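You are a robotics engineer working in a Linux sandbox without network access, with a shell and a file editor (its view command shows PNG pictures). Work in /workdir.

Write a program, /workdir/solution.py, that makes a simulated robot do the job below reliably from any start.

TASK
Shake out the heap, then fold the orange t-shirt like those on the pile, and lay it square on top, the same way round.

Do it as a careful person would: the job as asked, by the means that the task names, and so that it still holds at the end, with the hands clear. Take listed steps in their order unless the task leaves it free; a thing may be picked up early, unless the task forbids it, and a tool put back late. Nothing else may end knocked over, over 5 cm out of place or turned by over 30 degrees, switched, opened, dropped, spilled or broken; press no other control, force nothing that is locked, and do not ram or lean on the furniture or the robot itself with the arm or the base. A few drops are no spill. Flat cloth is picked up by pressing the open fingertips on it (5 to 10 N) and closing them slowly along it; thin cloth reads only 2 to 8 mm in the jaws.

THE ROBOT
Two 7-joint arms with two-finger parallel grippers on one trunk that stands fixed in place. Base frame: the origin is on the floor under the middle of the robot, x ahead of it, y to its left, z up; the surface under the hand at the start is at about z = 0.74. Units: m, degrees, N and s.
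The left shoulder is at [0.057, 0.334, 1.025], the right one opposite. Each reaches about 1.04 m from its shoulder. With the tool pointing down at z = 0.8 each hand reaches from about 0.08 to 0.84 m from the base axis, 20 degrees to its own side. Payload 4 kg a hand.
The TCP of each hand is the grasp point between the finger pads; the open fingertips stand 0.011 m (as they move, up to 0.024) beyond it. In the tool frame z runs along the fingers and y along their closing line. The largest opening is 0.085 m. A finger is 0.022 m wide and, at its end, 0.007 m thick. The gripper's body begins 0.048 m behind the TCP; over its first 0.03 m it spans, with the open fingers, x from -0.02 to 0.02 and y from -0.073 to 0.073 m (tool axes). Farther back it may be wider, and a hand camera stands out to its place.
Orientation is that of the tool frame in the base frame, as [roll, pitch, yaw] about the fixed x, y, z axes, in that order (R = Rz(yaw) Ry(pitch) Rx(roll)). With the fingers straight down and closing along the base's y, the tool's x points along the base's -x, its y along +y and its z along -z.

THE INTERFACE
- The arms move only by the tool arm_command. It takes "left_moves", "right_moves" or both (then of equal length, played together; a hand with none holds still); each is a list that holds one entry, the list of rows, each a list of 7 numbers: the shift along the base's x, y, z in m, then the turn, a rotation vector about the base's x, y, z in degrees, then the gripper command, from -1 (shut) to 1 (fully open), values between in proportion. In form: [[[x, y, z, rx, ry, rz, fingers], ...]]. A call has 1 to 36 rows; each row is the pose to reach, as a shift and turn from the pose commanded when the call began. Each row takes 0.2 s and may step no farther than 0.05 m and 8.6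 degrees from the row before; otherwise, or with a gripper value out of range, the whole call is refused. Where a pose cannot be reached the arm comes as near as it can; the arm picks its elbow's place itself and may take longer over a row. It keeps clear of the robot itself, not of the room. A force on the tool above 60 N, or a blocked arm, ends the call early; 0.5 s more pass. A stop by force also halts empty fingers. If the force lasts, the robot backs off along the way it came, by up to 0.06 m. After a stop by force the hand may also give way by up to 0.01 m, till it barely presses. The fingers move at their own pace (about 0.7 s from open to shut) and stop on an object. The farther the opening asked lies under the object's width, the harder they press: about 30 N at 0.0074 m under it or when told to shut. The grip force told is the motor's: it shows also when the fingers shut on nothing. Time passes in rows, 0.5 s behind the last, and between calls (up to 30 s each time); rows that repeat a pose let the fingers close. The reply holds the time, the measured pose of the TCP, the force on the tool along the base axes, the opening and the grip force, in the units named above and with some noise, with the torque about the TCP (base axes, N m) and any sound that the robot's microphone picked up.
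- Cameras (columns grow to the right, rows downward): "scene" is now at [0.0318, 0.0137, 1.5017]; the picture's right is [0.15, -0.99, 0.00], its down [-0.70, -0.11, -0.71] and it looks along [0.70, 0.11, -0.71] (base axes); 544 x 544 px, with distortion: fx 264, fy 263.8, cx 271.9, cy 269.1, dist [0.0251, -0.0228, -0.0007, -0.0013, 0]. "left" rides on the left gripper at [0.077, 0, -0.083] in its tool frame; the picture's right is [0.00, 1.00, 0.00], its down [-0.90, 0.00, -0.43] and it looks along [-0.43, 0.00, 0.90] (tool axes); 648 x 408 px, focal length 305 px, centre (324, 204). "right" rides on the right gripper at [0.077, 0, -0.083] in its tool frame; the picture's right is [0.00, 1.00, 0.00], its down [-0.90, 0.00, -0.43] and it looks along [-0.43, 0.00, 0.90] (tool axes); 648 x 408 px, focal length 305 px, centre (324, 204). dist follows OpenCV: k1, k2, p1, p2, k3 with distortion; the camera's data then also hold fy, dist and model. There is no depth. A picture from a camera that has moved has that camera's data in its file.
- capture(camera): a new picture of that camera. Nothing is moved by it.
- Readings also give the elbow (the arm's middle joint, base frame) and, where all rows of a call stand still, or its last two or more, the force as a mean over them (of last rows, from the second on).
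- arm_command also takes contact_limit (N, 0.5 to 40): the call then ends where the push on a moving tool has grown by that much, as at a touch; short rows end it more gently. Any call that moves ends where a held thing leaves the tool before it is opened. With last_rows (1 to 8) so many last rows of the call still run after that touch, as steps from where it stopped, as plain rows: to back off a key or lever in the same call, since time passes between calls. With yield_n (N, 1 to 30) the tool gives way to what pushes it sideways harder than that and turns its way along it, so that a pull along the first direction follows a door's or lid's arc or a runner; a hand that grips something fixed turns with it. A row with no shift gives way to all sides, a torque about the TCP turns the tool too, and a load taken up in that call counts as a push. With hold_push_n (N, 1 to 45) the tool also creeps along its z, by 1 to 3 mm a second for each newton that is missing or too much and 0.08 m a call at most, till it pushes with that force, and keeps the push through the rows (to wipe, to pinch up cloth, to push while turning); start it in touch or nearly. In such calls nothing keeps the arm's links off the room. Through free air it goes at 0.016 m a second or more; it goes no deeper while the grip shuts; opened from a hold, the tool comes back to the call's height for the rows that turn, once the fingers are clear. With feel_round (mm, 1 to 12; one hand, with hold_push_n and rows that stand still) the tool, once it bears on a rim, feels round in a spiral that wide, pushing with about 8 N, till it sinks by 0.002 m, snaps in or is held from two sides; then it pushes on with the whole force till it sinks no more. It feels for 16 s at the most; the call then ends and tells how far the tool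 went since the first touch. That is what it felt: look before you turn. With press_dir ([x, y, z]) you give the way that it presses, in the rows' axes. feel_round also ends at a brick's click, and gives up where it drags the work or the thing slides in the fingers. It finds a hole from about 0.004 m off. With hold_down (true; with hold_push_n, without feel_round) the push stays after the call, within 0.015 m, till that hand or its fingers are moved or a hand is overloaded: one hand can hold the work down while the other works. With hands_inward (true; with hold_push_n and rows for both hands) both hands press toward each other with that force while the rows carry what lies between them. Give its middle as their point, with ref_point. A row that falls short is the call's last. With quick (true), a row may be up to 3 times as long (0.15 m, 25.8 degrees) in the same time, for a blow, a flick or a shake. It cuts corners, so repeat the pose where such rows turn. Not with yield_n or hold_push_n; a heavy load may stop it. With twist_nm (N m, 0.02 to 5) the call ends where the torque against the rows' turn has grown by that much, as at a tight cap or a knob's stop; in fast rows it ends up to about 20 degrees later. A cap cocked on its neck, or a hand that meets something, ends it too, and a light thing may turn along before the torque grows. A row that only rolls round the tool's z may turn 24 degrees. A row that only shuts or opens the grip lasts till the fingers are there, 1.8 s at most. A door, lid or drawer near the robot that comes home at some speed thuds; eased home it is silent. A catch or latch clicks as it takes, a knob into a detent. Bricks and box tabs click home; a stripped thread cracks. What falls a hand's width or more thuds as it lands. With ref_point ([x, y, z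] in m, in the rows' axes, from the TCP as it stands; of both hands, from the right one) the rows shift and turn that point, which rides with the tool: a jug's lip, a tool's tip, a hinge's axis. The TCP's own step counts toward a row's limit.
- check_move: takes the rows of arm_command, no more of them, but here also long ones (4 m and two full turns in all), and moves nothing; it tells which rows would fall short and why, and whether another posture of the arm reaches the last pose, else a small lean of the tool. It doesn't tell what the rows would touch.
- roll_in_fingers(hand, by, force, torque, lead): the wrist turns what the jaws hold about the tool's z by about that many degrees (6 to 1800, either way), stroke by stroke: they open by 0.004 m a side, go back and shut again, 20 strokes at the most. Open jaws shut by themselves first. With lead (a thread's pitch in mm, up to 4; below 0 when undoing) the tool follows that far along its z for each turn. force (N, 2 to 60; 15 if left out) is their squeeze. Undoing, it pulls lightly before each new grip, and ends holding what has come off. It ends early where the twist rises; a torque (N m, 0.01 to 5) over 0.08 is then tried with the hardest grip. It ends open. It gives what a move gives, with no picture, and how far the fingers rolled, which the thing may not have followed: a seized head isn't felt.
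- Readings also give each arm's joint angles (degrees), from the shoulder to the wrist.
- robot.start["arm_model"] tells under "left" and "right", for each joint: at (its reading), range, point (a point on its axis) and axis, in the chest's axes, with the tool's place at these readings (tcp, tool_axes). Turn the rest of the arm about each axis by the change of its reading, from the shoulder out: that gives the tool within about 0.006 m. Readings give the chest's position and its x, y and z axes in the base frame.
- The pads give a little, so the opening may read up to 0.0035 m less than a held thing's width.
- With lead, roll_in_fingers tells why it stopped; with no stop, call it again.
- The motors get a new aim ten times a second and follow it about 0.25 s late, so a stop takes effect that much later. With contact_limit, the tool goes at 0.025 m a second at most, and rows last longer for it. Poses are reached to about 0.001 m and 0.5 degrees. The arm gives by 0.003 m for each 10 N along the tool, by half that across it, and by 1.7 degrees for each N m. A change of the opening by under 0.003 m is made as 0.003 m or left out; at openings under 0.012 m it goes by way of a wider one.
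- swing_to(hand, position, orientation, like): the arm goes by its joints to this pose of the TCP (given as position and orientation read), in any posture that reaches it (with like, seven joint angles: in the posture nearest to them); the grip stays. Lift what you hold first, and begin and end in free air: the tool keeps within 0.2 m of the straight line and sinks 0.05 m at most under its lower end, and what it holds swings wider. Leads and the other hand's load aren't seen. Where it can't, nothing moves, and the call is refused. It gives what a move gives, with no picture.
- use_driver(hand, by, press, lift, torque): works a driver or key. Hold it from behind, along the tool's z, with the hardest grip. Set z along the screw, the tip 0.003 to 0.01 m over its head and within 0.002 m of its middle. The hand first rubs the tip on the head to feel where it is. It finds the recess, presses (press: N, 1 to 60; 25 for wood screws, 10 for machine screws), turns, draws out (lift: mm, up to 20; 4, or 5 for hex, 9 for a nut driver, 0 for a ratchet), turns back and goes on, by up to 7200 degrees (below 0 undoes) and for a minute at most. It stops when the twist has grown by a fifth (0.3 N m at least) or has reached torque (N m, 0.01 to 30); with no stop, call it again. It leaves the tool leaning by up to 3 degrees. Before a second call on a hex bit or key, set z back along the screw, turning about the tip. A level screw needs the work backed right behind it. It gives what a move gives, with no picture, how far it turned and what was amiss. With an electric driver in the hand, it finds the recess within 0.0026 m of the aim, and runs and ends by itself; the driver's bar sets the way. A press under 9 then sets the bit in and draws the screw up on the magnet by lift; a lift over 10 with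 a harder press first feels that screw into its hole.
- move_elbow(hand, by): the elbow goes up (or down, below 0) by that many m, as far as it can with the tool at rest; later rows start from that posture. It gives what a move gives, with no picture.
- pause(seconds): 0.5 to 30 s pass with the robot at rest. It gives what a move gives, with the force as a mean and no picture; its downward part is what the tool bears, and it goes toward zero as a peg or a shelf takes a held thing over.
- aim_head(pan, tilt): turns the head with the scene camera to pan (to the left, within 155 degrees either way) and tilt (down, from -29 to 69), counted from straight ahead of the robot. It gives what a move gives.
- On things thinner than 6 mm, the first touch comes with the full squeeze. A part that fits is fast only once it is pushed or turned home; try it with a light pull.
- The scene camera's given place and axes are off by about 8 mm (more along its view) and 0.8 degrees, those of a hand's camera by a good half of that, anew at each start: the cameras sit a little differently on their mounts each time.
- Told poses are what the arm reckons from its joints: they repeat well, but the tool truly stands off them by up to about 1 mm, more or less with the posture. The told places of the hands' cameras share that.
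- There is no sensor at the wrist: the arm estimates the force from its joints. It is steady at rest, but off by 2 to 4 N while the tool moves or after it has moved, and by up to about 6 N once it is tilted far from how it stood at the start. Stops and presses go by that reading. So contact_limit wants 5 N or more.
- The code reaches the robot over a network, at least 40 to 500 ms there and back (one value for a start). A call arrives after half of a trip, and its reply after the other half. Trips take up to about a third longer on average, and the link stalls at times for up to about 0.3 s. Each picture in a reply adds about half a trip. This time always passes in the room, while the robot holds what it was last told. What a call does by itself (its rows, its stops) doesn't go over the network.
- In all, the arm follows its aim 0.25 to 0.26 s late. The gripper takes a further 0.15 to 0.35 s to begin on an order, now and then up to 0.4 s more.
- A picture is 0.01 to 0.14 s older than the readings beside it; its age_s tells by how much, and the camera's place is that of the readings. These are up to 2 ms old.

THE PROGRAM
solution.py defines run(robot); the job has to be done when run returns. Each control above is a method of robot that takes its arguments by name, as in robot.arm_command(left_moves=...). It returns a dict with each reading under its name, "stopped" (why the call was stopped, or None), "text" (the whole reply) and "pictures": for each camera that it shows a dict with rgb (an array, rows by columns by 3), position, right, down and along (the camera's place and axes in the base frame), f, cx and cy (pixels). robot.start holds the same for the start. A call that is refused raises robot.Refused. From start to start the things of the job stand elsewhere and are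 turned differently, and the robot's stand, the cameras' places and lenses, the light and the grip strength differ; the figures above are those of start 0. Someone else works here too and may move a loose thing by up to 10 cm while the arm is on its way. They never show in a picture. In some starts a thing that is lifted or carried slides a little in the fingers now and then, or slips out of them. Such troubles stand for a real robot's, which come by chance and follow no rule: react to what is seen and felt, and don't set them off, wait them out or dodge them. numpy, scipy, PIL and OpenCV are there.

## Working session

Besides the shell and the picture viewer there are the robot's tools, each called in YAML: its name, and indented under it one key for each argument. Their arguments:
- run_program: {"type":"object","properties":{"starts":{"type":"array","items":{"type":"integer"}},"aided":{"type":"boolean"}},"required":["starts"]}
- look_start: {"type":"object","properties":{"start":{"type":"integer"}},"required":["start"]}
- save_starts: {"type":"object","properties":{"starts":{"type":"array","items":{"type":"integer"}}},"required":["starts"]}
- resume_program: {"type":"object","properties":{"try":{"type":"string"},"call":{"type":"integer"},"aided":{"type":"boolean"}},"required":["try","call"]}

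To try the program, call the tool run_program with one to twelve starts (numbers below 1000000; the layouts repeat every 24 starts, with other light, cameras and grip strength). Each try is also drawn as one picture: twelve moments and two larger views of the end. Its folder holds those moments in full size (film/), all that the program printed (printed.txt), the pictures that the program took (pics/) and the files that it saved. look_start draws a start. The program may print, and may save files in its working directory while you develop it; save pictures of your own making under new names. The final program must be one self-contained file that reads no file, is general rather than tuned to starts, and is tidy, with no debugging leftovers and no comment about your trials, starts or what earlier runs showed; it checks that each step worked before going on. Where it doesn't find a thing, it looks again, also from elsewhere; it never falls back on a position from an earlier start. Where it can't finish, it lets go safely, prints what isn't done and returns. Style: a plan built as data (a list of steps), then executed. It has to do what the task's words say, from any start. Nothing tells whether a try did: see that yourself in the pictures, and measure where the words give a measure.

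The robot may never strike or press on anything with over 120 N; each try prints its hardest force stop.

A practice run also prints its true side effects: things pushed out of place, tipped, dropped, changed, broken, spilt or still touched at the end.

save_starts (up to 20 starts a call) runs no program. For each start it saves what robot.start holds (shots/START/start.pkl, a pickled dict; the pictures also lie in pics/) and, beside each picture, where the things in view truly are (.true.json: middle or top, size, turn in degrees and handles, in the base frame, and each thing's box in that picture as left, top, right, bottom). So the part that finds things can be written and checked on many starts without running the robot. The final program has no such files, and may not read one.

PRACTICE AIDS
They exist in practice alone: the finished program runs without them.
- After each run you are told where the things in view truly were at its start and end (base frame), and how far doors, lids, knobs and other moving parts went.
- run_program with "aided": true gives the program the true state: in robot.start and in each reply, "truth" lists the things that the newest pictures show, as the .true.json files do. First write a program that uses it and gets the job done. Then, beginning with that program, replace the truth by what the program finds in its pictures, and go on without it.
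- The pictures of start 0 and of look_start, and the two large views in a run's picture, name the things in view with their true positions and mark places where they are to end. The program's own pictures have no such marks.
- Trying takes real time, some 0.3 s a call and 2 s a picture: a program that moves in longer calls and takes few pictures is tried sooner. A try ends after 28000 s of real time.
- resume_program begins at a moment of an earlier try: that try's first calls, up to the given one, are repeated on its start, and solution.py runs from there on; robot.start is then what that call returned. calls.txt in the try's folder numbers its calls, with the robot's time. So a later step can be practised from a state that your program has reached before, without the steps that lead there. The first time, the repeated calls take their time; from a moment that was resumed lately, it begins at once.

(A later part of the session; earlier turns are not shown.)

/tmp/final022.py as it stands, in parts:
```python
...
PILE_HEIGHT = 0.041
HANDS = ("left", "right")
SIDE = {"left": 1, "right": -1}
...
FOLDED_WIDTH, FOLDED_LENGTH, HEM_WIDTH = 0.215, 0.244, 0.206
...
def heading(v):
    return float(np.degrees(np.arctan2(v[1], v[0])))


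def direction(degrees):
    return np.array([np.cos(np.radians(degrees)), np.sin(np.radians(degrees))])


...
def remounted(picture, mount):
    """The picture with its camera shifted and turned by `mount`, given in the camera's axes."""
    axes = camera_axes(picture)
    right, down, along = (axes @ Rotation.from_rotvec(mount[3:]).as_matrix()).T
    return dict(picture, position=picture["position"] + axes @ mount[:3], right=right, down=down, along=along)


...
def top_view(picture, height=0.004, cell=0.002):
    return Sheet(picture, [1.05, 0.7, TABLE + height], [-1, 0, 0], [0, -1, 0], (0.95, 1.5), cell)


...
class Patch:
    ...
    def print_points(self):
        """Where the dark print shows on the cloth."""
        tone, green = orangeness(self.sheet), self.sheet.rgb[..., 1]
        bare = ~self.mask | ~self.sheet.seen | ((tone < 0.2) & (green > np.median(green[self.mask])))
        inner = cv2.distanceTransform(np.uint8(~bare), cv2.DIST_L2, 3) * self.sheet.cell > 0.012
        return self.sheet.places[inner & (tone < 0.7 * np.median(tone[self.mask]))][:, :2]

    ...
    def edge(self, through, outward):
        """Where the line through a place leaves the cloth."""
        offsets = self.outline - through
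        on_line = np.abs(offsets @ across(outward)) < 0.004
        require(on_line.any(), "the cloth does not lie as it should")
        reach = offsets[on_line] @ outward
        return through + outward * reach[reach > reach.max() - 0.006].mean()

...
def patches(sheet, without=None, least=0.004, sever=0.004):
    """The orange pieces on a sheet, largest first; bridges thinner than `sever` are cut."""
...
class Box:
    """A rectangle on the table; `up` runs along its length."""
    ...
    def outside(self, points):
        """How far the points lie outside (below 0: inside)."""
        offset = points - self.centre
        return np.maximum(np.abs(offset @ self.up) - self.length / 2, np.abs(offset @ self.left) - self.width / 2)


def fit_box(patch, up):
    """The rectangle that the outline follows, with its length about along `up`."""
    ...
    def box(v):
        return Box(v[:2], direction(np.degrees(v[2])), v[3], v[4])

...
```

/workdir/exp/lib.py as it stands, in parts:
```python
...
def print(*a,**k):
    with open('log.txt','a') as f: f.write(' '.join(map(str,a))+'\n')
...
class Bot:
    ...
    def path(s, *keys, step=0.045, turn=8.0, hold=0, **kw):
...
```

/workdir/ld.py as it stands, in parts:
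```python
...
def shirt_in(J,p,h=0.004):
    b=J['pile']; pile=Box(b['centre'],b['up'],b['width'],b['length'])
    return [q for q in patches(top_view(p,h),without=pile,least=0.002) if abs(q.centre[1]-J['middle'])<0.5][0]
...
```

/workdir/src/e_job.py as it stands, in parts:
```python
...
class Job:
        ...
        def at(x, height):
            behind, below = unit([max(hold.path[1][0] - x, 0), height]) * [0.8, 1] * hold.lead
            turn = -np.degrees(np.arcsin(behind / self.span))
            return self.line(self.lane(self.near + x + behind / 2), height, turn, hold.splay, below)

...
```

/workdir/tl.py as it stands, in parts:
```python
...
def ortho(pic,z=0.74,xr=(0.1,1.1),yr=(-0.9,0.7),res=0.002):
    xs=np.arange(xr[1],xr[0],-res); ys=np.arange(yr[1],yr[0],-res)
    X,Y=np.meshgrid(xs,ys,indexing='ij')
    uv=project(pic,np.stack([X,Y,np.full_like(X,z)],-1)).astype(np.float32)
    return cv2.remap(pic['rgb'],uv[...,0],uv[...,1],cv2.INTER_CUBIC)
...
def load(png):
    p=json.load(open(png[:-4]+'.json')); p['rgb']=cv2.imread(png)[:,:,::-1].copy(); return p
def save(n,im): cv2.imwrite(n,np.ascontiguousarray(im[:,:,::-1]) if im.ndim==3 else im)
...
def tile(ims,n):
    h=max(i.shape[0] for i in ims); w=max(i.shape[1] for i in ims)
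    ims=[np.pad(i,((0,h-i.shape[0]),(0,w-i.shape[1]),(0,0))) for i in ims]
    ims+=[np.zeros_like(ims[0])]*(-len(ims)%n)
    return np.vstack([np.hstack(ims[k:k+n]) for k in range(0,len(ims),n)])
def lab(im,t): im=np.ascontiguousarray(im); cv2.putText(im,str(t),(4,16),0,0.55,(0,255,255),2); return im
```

View /workdir/view/b.png

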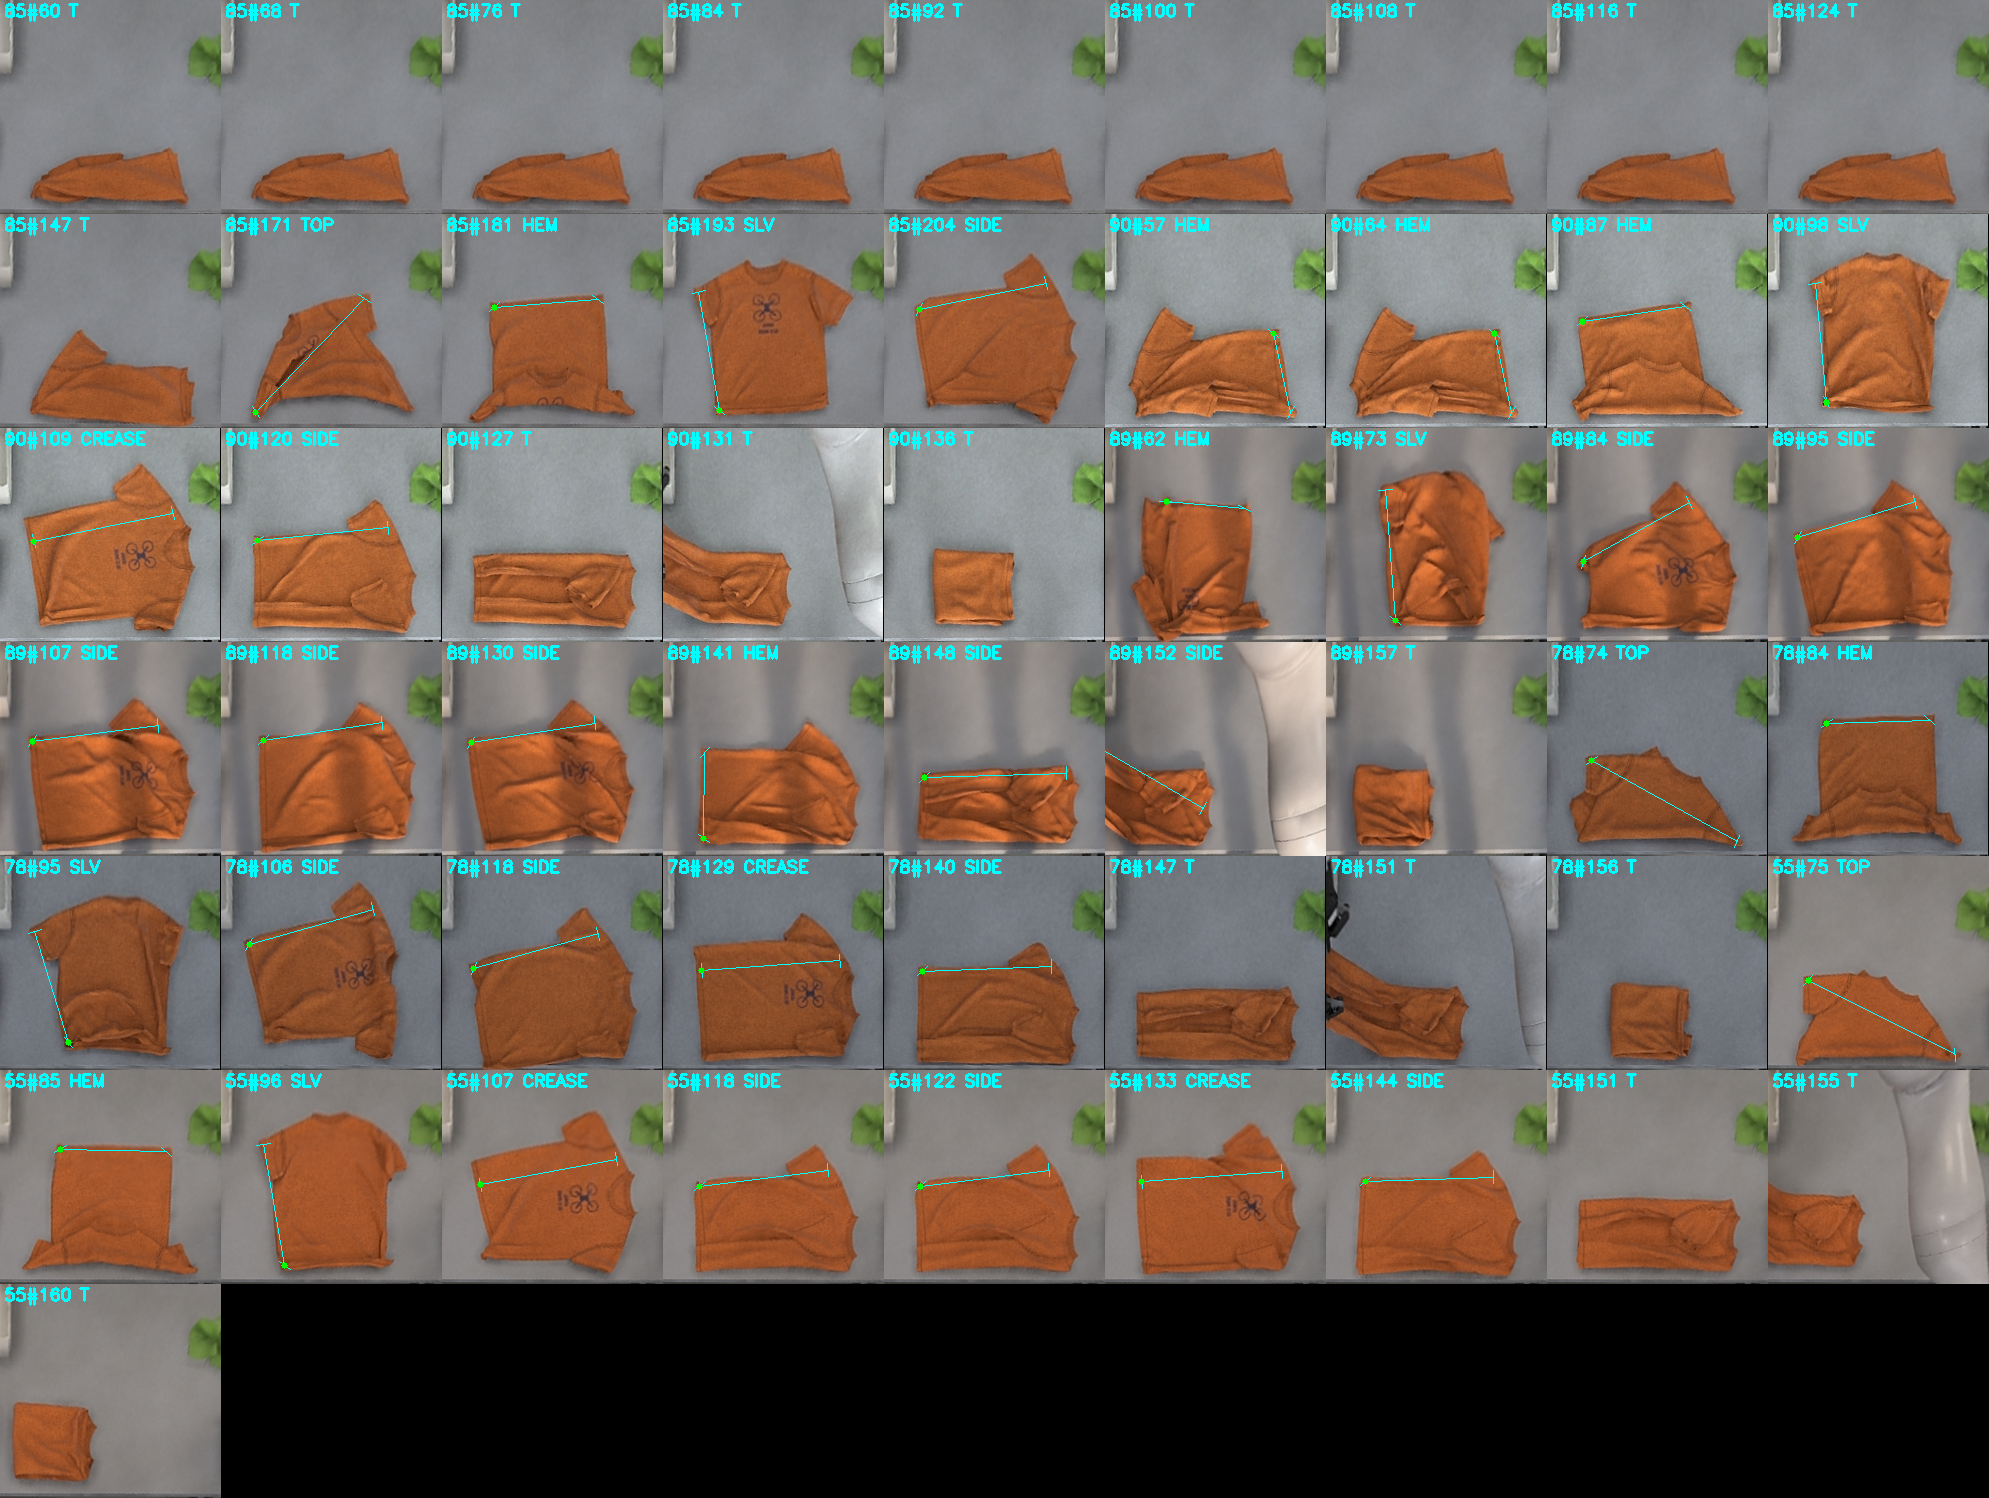

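View /workdir/view/a.png

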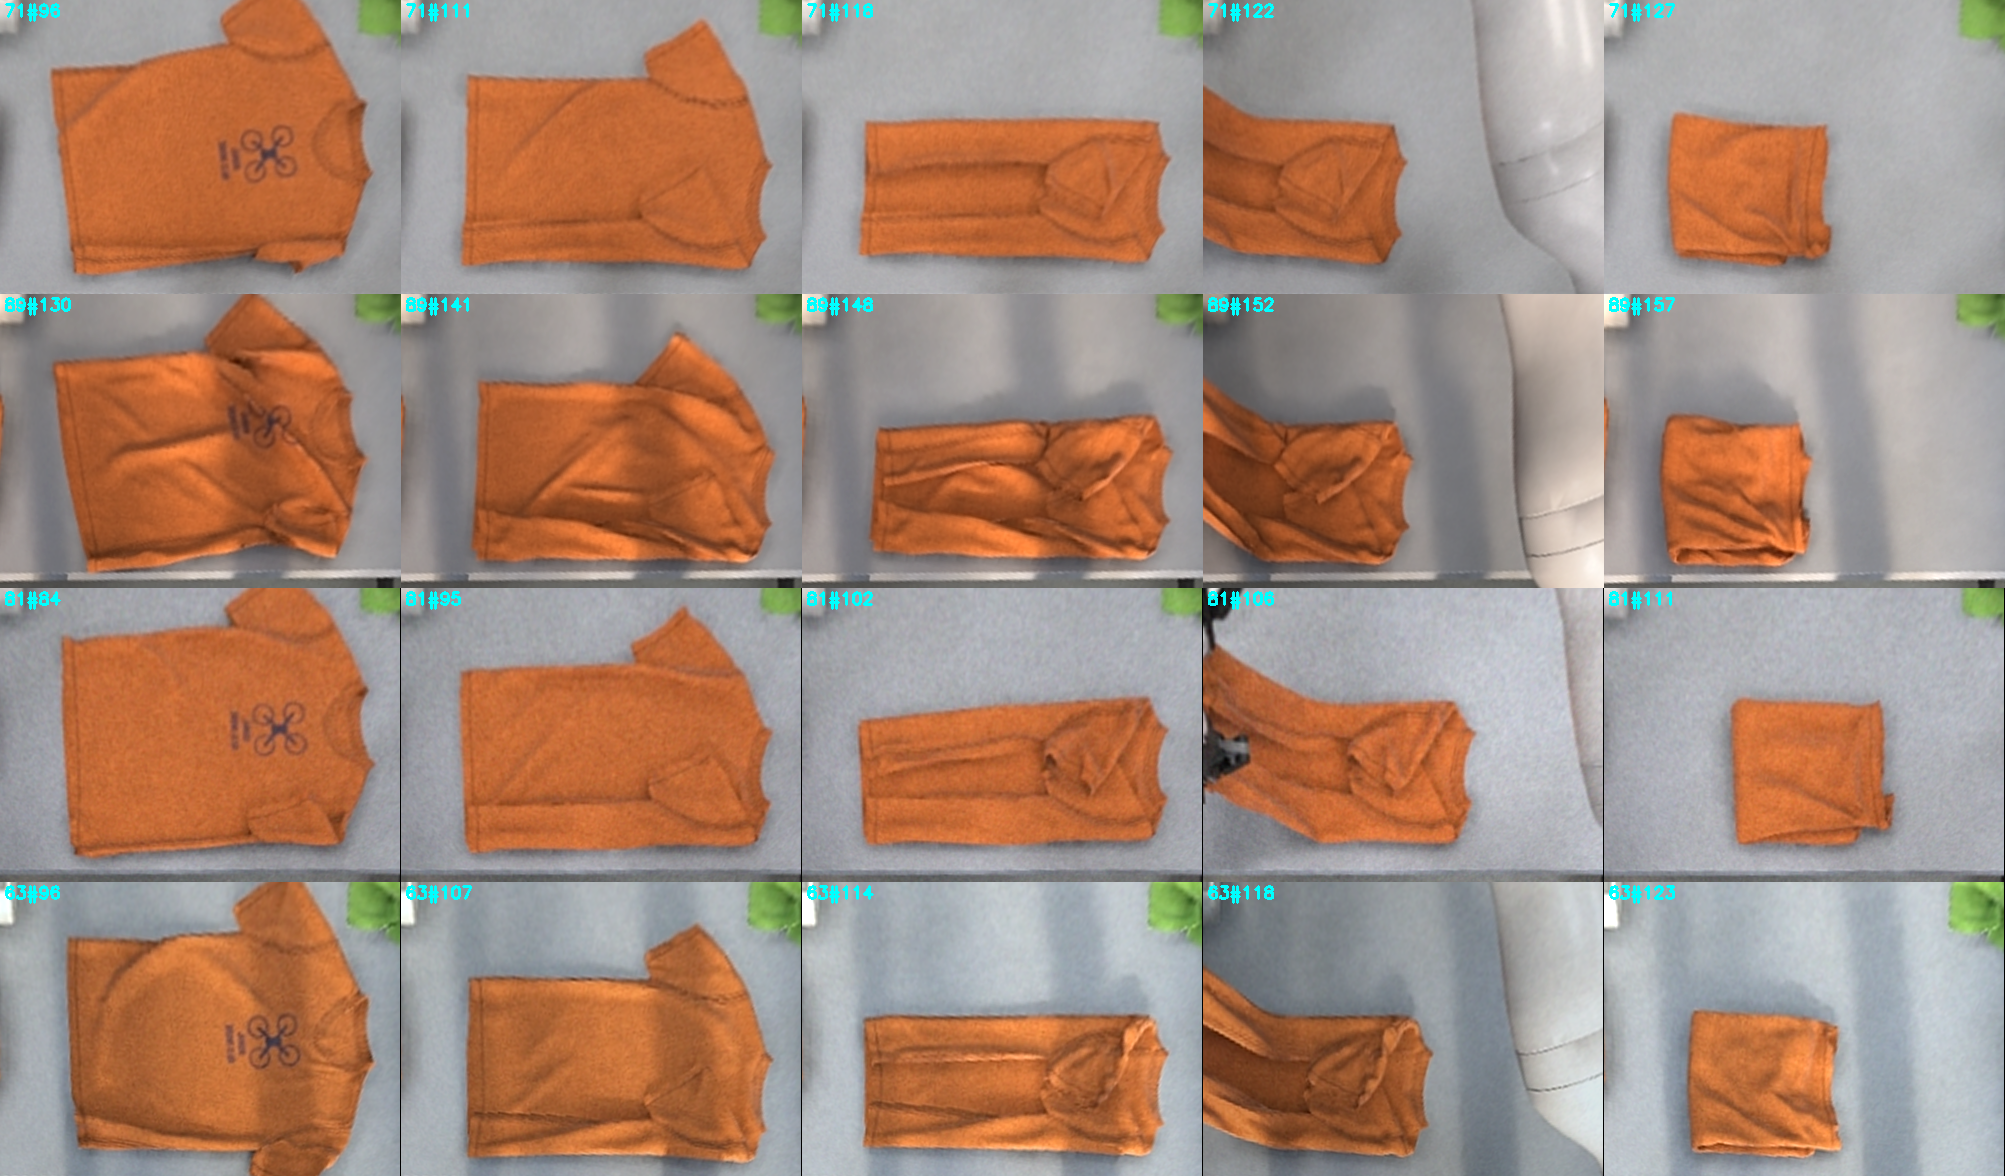

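```bash
cd /workdir; cat > /tmp/z2.py <<'EOF'
import sys; sys.path.insert(0,'/workdir')
from ld import *
R=pickle.load(open('/tmp/R22.pkl','rb')); ims=[]
for run in sys.argv[1].split(','):
    name='022_start'+run; J,M=R[name]; b=J['pile']; pile=Box(b['centre'],b['up'],b['width'],b['length']); print([ (m['call'],m['kind']) for m in M[-4:]])
    m=M[-1]; p=dict(remounted(load(m['file']),J['mounts']['left']),camera='left')
    x=[x for x in patches(top_view(p,PILE_HEIGHT+0.012),least=0.02,sever=0.006) if pile.outside(x.centre)<0][0]; box=fit_box(x,pile.up); chest=np.median(x.print_points(),axis=0)
    print(name,box.width,box.length,box.outside(x.outline).max(),pile.outside(x.outline).max(),(chest-box.centre)@box.up,(chest-box.centre)@box.left, np.linalg.norm(chest - box.at(-0.02, 0)))
    c=pile.centre; xr=(c[0]-.2,c[0]+.2); yr=(c[1]-.2,c[1]+.2); r=0.0008; im=ortho(p,0.793,xr,yr,r); ims.append(lab(im,name))
    im=cv2.resize(load(M[-2]['file'])['rgb'][150:400,60:310],(500,500),interpolation=cv2.INTER_CUBIC); ims.append(cv2.resize(im,ims[-1].shape[1::-1]))
    p=dict(remounted(load(M[-3]['file']),J['mounts']['scene']),camera='scene'); s=shirt_in(J,p,0.012); k=fit_box(s,direction(-90)); print('  packet',k.width,k.length,heading(k.up),k.outside(s.outline).max())
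    c=k.centre; ims.append(cv2.resize(ortho(p,0.752,(c[0]-.2,c[0]+.2),(c[1]-.2,c[1]+.2),r),ims[-1].shape[1::-1]))
save('/workdir/view/a.png',tile(ims,3))
EOF
python /tmp/z2.py 71,81,63; tail -n 22 runs/022_start71/calls.txt; sed -n 50,66p runs/022_start90/calls.txt; ls runs/022_start71/film
```

```text
[(122, 'laid'), (127, 'laid'), (132, 'laid'), (139, 'hand')]
022_start71 0.2103840865732363 0.23963688478456696 0.007077860110227777 0.01943556734033007 -0.04843485800734667 -0.0005753130932858332 0.02844067747177049
  packet 0.21938921795397573 0.24719214886746077 -93.53537325023986 0.014211225333730038
[(106, 'laid'), (111, 'laid'), (116, 'laid'), (123, 'hand')]
022_start81 0.20923170793254794 0.2423100750344543 0.011091714150480284 0.016944828908499923 -0.0340667057125361 0.009420349862592214 0.016929713557433175
  packet 0.22301528671748772 0.23699798504399003 -90.04524932038258 0.017028994379551368
[(118, 'laid'), (123, 'laid'), (128, 'laid'), (134, 'hand')]
022_start63 0.20817809538898244 0.2428733165530519 0.006395327201832363 0.017674846329156516 -0.03213356704883635 -0.003930732044265232 0.0127543758660477
  packet 0.21916306955478032 0.2281020961493676 -92.33924477866461 0.015480353456493567
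122 316.7 s capture
123 322.4 s arm_command
124 323.7 s arm_command
125 326.6 s arm_command
126 331.9 s arm_command
127 332.2 s capture
128 336.8 s arm_command
129 339.4 s arm_command
130 343.6 s arm_command
131 346.9 s arm_command
132 347.2 s capture
133 351.1 s arm_command
134 352.5 s arm_command
135 354.7 s arm_command
136 360.1 s arm_command
137 364.1 s swing_to
138 367.0 s arm_command
139 367.3 s capture
140 369.6 s arm_command
141 371.1 s arm_command
142 372.0 s arm_command
143 373.7 s arm_command
50 136.2 s capture
51 143.9 s arm_command
52 146.3 s arm_command
53 148.2 s arm_command
54 154.5 s swing_to
55 158.0 s swing_to
56 159.9 s arm_command
57 160.4 s capture
58 167.6 s arm_command
59 169.3 s arm_command
60 170.7 s arm_command
61 176.6 s swing_to
62 180.0 s swing_to
63 181.9 s arm_command
64 182.4 s capture
65 184.2 s arm_command
66 187.8 s arm_command
00_0s.png
01_21s.png
02_47s.png
03_69s.png
04_93s.png
05_124s.png
06_140s.png
07_177s.png
08_216s.png
09_285s.png
10_317s.png
11_374s.png
```

View /workdir/view/a.png

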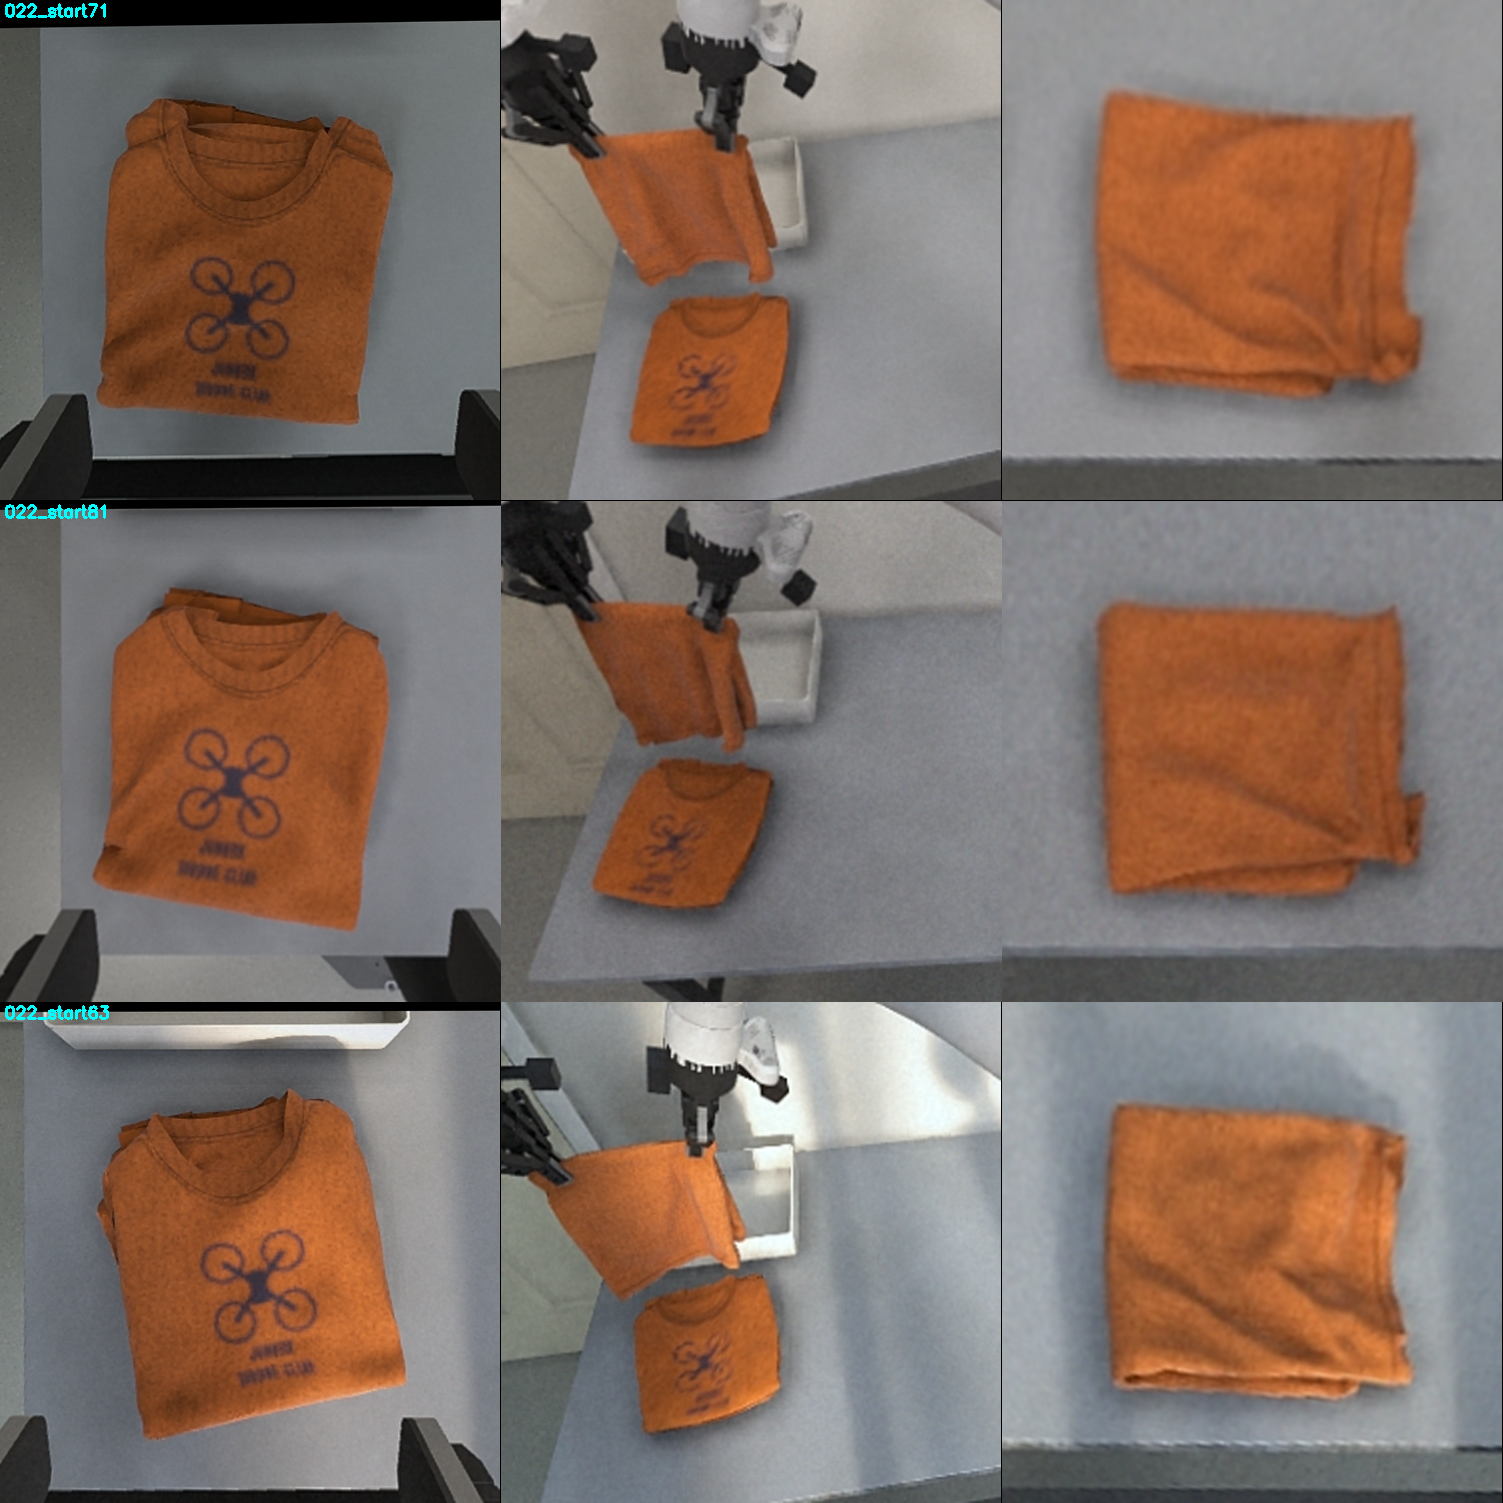

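View /workdir/runs/022_start71/film.png

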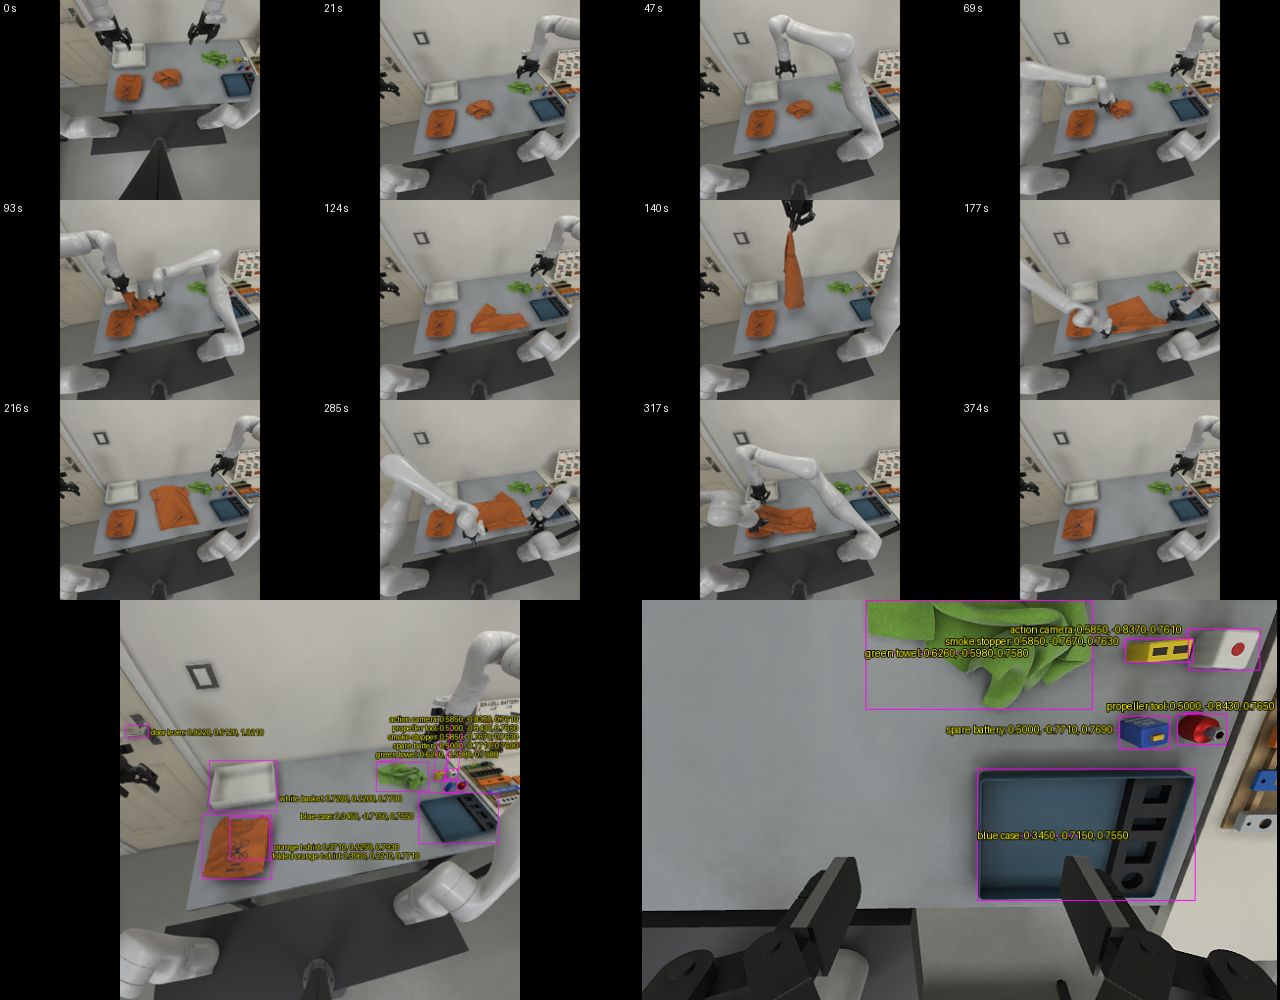

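```bash
cd /workdir; cat > /tmp/h1.py <<'EOF'
import sys; sys.path.insert(0,'/workdir')
from ld import *
for pk in ('/tmp/R21.pkl','/tmp/R22.pkl'):
  R=pickle.load(open(pk,'rb'))
  for name,(J,M) in R.items():
    if M[-1]['kind']!='hand': continue
    b=J['pile']; pile=Box(b['centre'],b['up'],b['width'],b['length'])
    P=lambda m:dict(remounted(load(m['file']),J['mounts']['scene']),camera='scene')
    k=-5
    try:
        p=dict(remounted(load(M[-1]['file']),J['mounts']['left']),camera='left')
        x=[x for x in patches(top_view(p,PILE_HEIGHT+0.012),least=0.02,sever=0.006) if pile.outside(x.centre)<0][0]; box=fit_box(x,pile.up); chest=np.median(x.print_points(),axis=0)
        s=shirt_in(J,P(M[k]),0.008); strip=fit_box(s,direction(-90)); up=strip.up
        sides = s.sides(strip.at(0.04 - strip.length / 2, 0), strip.left)
        inside = max(np.linalg.norm(sides[0] - sides[1]) / 2 - 0.016, 0.08)
        hem = [s.edge(sides.mean(axis=0) - inside * SIDE[h] * strip.left, -up) for h in HANDS]
        lengths = [(s.edge(place, up) - place) @ up for place in hem]
        tip0=(s.outline@up).max()
        s2=shirt_in(J,P(M[k+1]),0.008); sh=[s2.edge(place, up) @ up for place in hem]; tip=(s2.outline@up).max()
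        fold=np.mean(sh)-FOLDED_LENGTH+0.018; flaps=[l-0.024-(a-fold) for l,a in zip(lengths,sh)]
        s3=shirt_in(J,P(M[k+2]),0.012); mid=np.mean(hem,axis=0); e0=np.mean([-(s3.edge(mid+o*strip.left,-up))@-up for o in(-.05,0,.05)]); e1=np.mean([s3.edge(mid+o*strip.left,up)@up for o in(-.05,0,.05)])
        print(name[1:3],name[-2:],f"len {np.round(lengths,3)} full {tip0-mid@up:.3f} sh-tip {np.round(np.array(sh)-tip,3)} flaps {np.round(flaps,3)} fold-plan {e0-fold:.3f} tip-fold {tip-e0:.3f} end-tip {e1-tip:.3f} pk {e1-e0:.3f} | final L {box.length:.3f} print-from-fold {(chest-box.centre)@box.up+box.length/2:.3f} pull {tip0-tip:.3f}")
    except Exception as e: print(name,'ERR',e)
p=P(M[0]); x=[x for x in patches(top_view(p,PILE_HEIGHT),least=0.02,sever=0.01) if pile.outside(x.centre)<0][0]; box=fit_box(x,pile.up); print('pile',box.length,(np.median(x.print_points(),axis=0)-box.centre)@box.up+box.length/2)
EOF
python /tmp/h1.py
sed 's/got.append((line,draw.*$/g and print(run,m["call"],n,np.round(g[0][0],2),np.round(g[1][0],2),round(line_turn(g[0][0],g[1][0])))/; /^save/d; s/^R=pickle/R=pickle/' /tmp/rv.py > /tmp/rv2.py; (python /tmp/rv2.py /tmp/R22.pkl 51,55,63,71,74,78,81,83,85,89,90,93 None 0.003 & python /tmp/rv2.py /tmp/R21.pkl 48,49,52,53,55,58,60,64,67,71 None 0.003; wait) | awk '{t=$NF; if (t>30||t<-30) print}' | sort -k3,3 | head -120
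```

```text
21 48 len [0.452 0.463] full 0.475 sh-tip [-0.021 -0.022] flaps [0.201 0.213] fold-plan 0.008 tip-fold 0.240 end-tip -0.011 pk 0.229 | final L 0.242 print-from-fold 0.105 pull 0.152
21 49 len [0.472 0.47 ] full 0.488 sh-tip [-0.014 -0.02 ] flaps [0.219 0.223] fold-plan 0.011 tip-fold 0.232 end-tip 0.008 pk 0.240 | final L 0.236 print-from-fold 0.089 pull 0.286
21 52 len [0.467 0.462] full 0.484 sh-tip [-0.022 -0.023] flaps [0.216 0.212] fold-plan 0.015 tip-fold 0.233 end-tip -0.004 pk 0.229 | final L 0.238 print-from-fold 0.092 pull 0.246
21 53 len [0.465 0.463] full 0.483 sh-tip [-0.018 -0.021] flaps [0.214 0.215] fold-plan 0.004 tip-fold 0.241 end-tip -0.012 pk 0.229 | final L 0.244 print-from-fold 0.102 pull 0.136
21 55 len [0.463 0.454] full 0.478 sh-tip [-0.024 -0.02 ] flaps [0.215 0.202] fold-plan 0.001 tip-fold 0.247 end-tip -0.015 pk 0.232 | final L 0.243 print-from-fold 0.111 pull 0.276
21 58 len [0.468 0.466] full 0.485 sh-tip [-0.019 -0.022] flaps [0.216 0.217] fold-plan 0.006 tip-fold 0.240 end-tip -0.014 pk 0.226 | final L 0.243 print-from-fold 0.103 pull 0.196
21 60 len [0.466 0.46 ] full 0.478 sh-tip [-0.01  -0.031] flaps [0.205 0.22 ] fold-plan 0.019 tip-fold 0.227 end-tip 0.015 pk 0.242 | final L 0.240 print-from-fold 0.086 pull 0.185
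21 64 len [0.458 0.461] full 0.479 sh-tip [-0.018 -0.021] flaps [0.206 0.212] fold-plan 0.011 tip-fold 0.235 end-tip -0.006 pk 0.228 | final L 0.245 print-from-fold 0.107 pull 0.269
21 67 len [0.461 0.468] full 0.481 sh-tip [-0.016 -0.015] flaps [0.211 0.217] fold-plan 0.008 tip-fold 0.233 end-tip -0.005 pk 0.228 | final L 0.240 print-from-fold 0.096 pull 0.290
21 71 len [0.458 0.46 ] full 0.478 sh-tip [-0.021 -0.018] flaps [0.21  0.209] fold-plan 0.004 tip-fold 0.241 end-tip -0.014 pk 0.227 | final L 0.239 print-from-fold 0.103 pull 0.254
22 51 len [0.46  0.468] full 0.483 sh-tip [-0.018 -0.054] flaps [0.192 0.236] fold-plan 0.027 tip-fold 0.235 end-tip -0.014 pk 0.221 | final L 0.236 print-from-fold 0.097 pull 0.150
22 55 len [0.463 0.463] full 0.480 sh-tip [-0.028 -0.013] flaps [0.22  0.205] fold-plan 0.001 tip-fold 0.246 end-tip -0.014 pk 0.232 | final L 0.244 print-from-fold 0.111 pull 0.288
22 63 len [0.46  0.464] full 0.481 sh-tip [-0.02 -0.02] flaps [0.209 0.214] fold-plan 0.020 tip-fold 0.226 end-tip 0.003 pk 0.229 | final L 0.243 print-from-fold 0.089 pull 0.220
22 71 len [0.467 0.469] full 0.485 sh-tip [-0.018 -0.016] flaps [0.218 0.218] fold-plan 0.026 tip-fold 0.217 end-tip 0.030 pk 0.247 | final L 0.240 print-from-fold 0.071 pull 0.262
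22 74 len [0.466 0.479] full 0.490 sh-tip [-0.024 -0.022] flaps [0.216 0.228] fold-plan 0.009 tip-fold 0.240 end-tip -0.006 pk 0.234 | final L 0.243 print-from-fold 0.101 pull 0.248
22 78 len [0.458 0.464] full 0.477 sh-tip [-0.022 -0.014] flaps [0.212 0.209] fold-plan 0.014 tip-fold 0.230 end-tip -0.005 pk 0.226 | final L 0.238 print-from-fold 0.099 pull 0.152
22 81 len [0.471 0.473] full 0.489 sh-tip [-0.024 -0.016] flaps [0.225 0.218] fold-plan 0.019 tip-fold 0.227 end-tip 0.015 pk 0.242 | final L 0.242 print-from-fold 0.087 pull 0.150
22 83 len [0.469 0.465] full 0.484 sh-tip [-0.02  -0.015] flaps [0.221 0.212] fold-plan 0.008 tip-fold 0.236 end-tip -0.007 pk 0.229 | final L 0.247 print-from-fold 0.099 pull 0.144
22 89 len [0.454 0.46 ] full 0.472 sh-tip [-0.022 -0.016] flaps [0.207 0.207] fold-plan 0.007 tip-fold 0.239 end-tip -0.008 pk 0.231 | final L 0.244 print-from-fold 0.098 pull 0.256
22 90 len [0.462 0.468] full 0.483 sh-tip [-0.019 -0.016] flaps [0.214 0.217] fold-plan 0.011 tip-fold 0.233 end-tip -0.002 pk 0.231 | final L 0.240 print-from-fold 0.091 pull 0.196
22 93 len [0.474 0.472] full 0.494 sh-tip [-0.022 -0.018] flaps [0.226 0.22 ] fold-plan 0.009 tip-fold 0.237 end-tip 0.001 pk 0.238 | final L 0.250 print-from-fold 0.107 pull 0.150
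pile 0.234678576495705 0.09562019377472439
89 141 HEM [ 0.38 -0.01] [ 0.64 -0.02] 89
90 57 HEM [ 0.52 -0.34] [ 0.28 -0.4 ] -78
90 64 HEM [ 0.52 -0.34] [ 0.28 -0.4 ] -78
60 141 SIDE [0.59 0.2 ] [ 0.34 -0.2 ] -32
48 61 SLV [0.36 0.03] [0.69 0.1 ] 102
49 107 SLV [ 0.3  -0.16] [ 0.65 -0.11] 98
51 83 SLV [0.27 0.03] [0.65 0.09] 99
52 61 SLV [ 0.27 -0.07] [ 0.65 -0.05] 94
53 85 SLV [0.24 0.04] [0.63 0.08] 96
55 119 SLV [ 0.35 -0.11] [ 0.68 -0.02] 105
55 211 SLV [ 0.34 -0.12] [ 0.68 -0.03] 105
55 268 SLV [ 0.34 -0.12] [ 0.67 -0.03] 106
55 326 SLV [ 0.34 -0.11] [ 0.67 -0.03] 104
55 383 SLV [ 0.33 -0.11] [ 0.66 -0.01] 107
55 62 SLV [ 0.34 -0.12] [ 0.7  -0.09] 96
55 96 SLV [ 0.34 -0.14] [ 0.7  -0.07] 100
58 61 SLV [ 0.39 -0.02] [0.76 0.04] 99
60 85 SLV [ 0.29 -0.01] [0.65 0.01] 93
63 85 SLV [ 0.27 -0.05] [ 0.66 -0.02] 94
64 73 SLV [ 0.28 -0.14] [ 0.65 -0.07] 101
67 154 SLV [ 0.34 -0.11] [ 0.71 -0.06] 98
67 97 SLV [ 0.35 -0.13] [ 0.68 -0.03] 106
71 118 SLV [ 0.27 -0.06] [0.61 0.02] 103
71 151 SLV [ 0.29 -0.09] [ 0.63 -0.02] 102
71 185 SLV [ 0.27 -0.06] [ 0.63 -0.02] 96
71 85 SLV [ 0.29 -0.09] [ 0.71 -0.07] 92
71 86 SLV [ 0.27 -0.07] [ 0.61 -0.02] 99
74 61 SLV [ 0.3  -0.09] [ 0.65 -0.02] 100
78 95 SLV [0.36 0.  ] [0.7 0.1] 107
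81 61 SLV [0.28 0.01] [0.68 0.04] 94
83 61 SLV [0.34 0.  ] [0.73 0.02] 92
85 193 SLV [ 0.38 -0.11] [ 0.74 -0.04] 100
89 73 SLV [ 0.4 -0.1] [ 0.79 -0.07] 94
90 98 SLV [ 0.31 -0.01] [0.67 0.02] 95
93 61 SLV [0.37 0.02] [0.76 0.06] 96
49 86 TOP [ 0.58 -0.13] [ 0.26 -0.5 ] -41
55 154 TOP [ 0.62 -0.22] [ 0.33 -0.49] -47
55 190 TOP [ 0.63 -0.14] [ 0.33 -0.49] -41
55 246 TOP [ 0.67 -0.17] [ 0.31 -0.5 ] -46
55 303 TOP [ 0.62 -0.21] [ 0.32 -0.5 ] -47
55 361 TOP [ 0.65 -0.18] [ 0.31 -0.51] -46
55 97 TOP [ 0.66 -0.16] [ 0.32 -0.5 ] -45
67 132 TOP [ 0.65 -0.15] [ 0.32 -0.5 ] -44
71 122 TOP [0.59 0.21] [ 0.27 -0.18] -39
71 129 TOP [ 0.68 -0.2 ] [ 0.24 -0.39] -67
71 163 TOP [ 0.68 -0.27] [ 0.24 -0.39] -75
71 97 TOP [ 0.69 -0.23] [ 0.23 -0.37] -74
85 171 TOP [ 0.38 -0.04] [ 0.72 -0.37] 46
```

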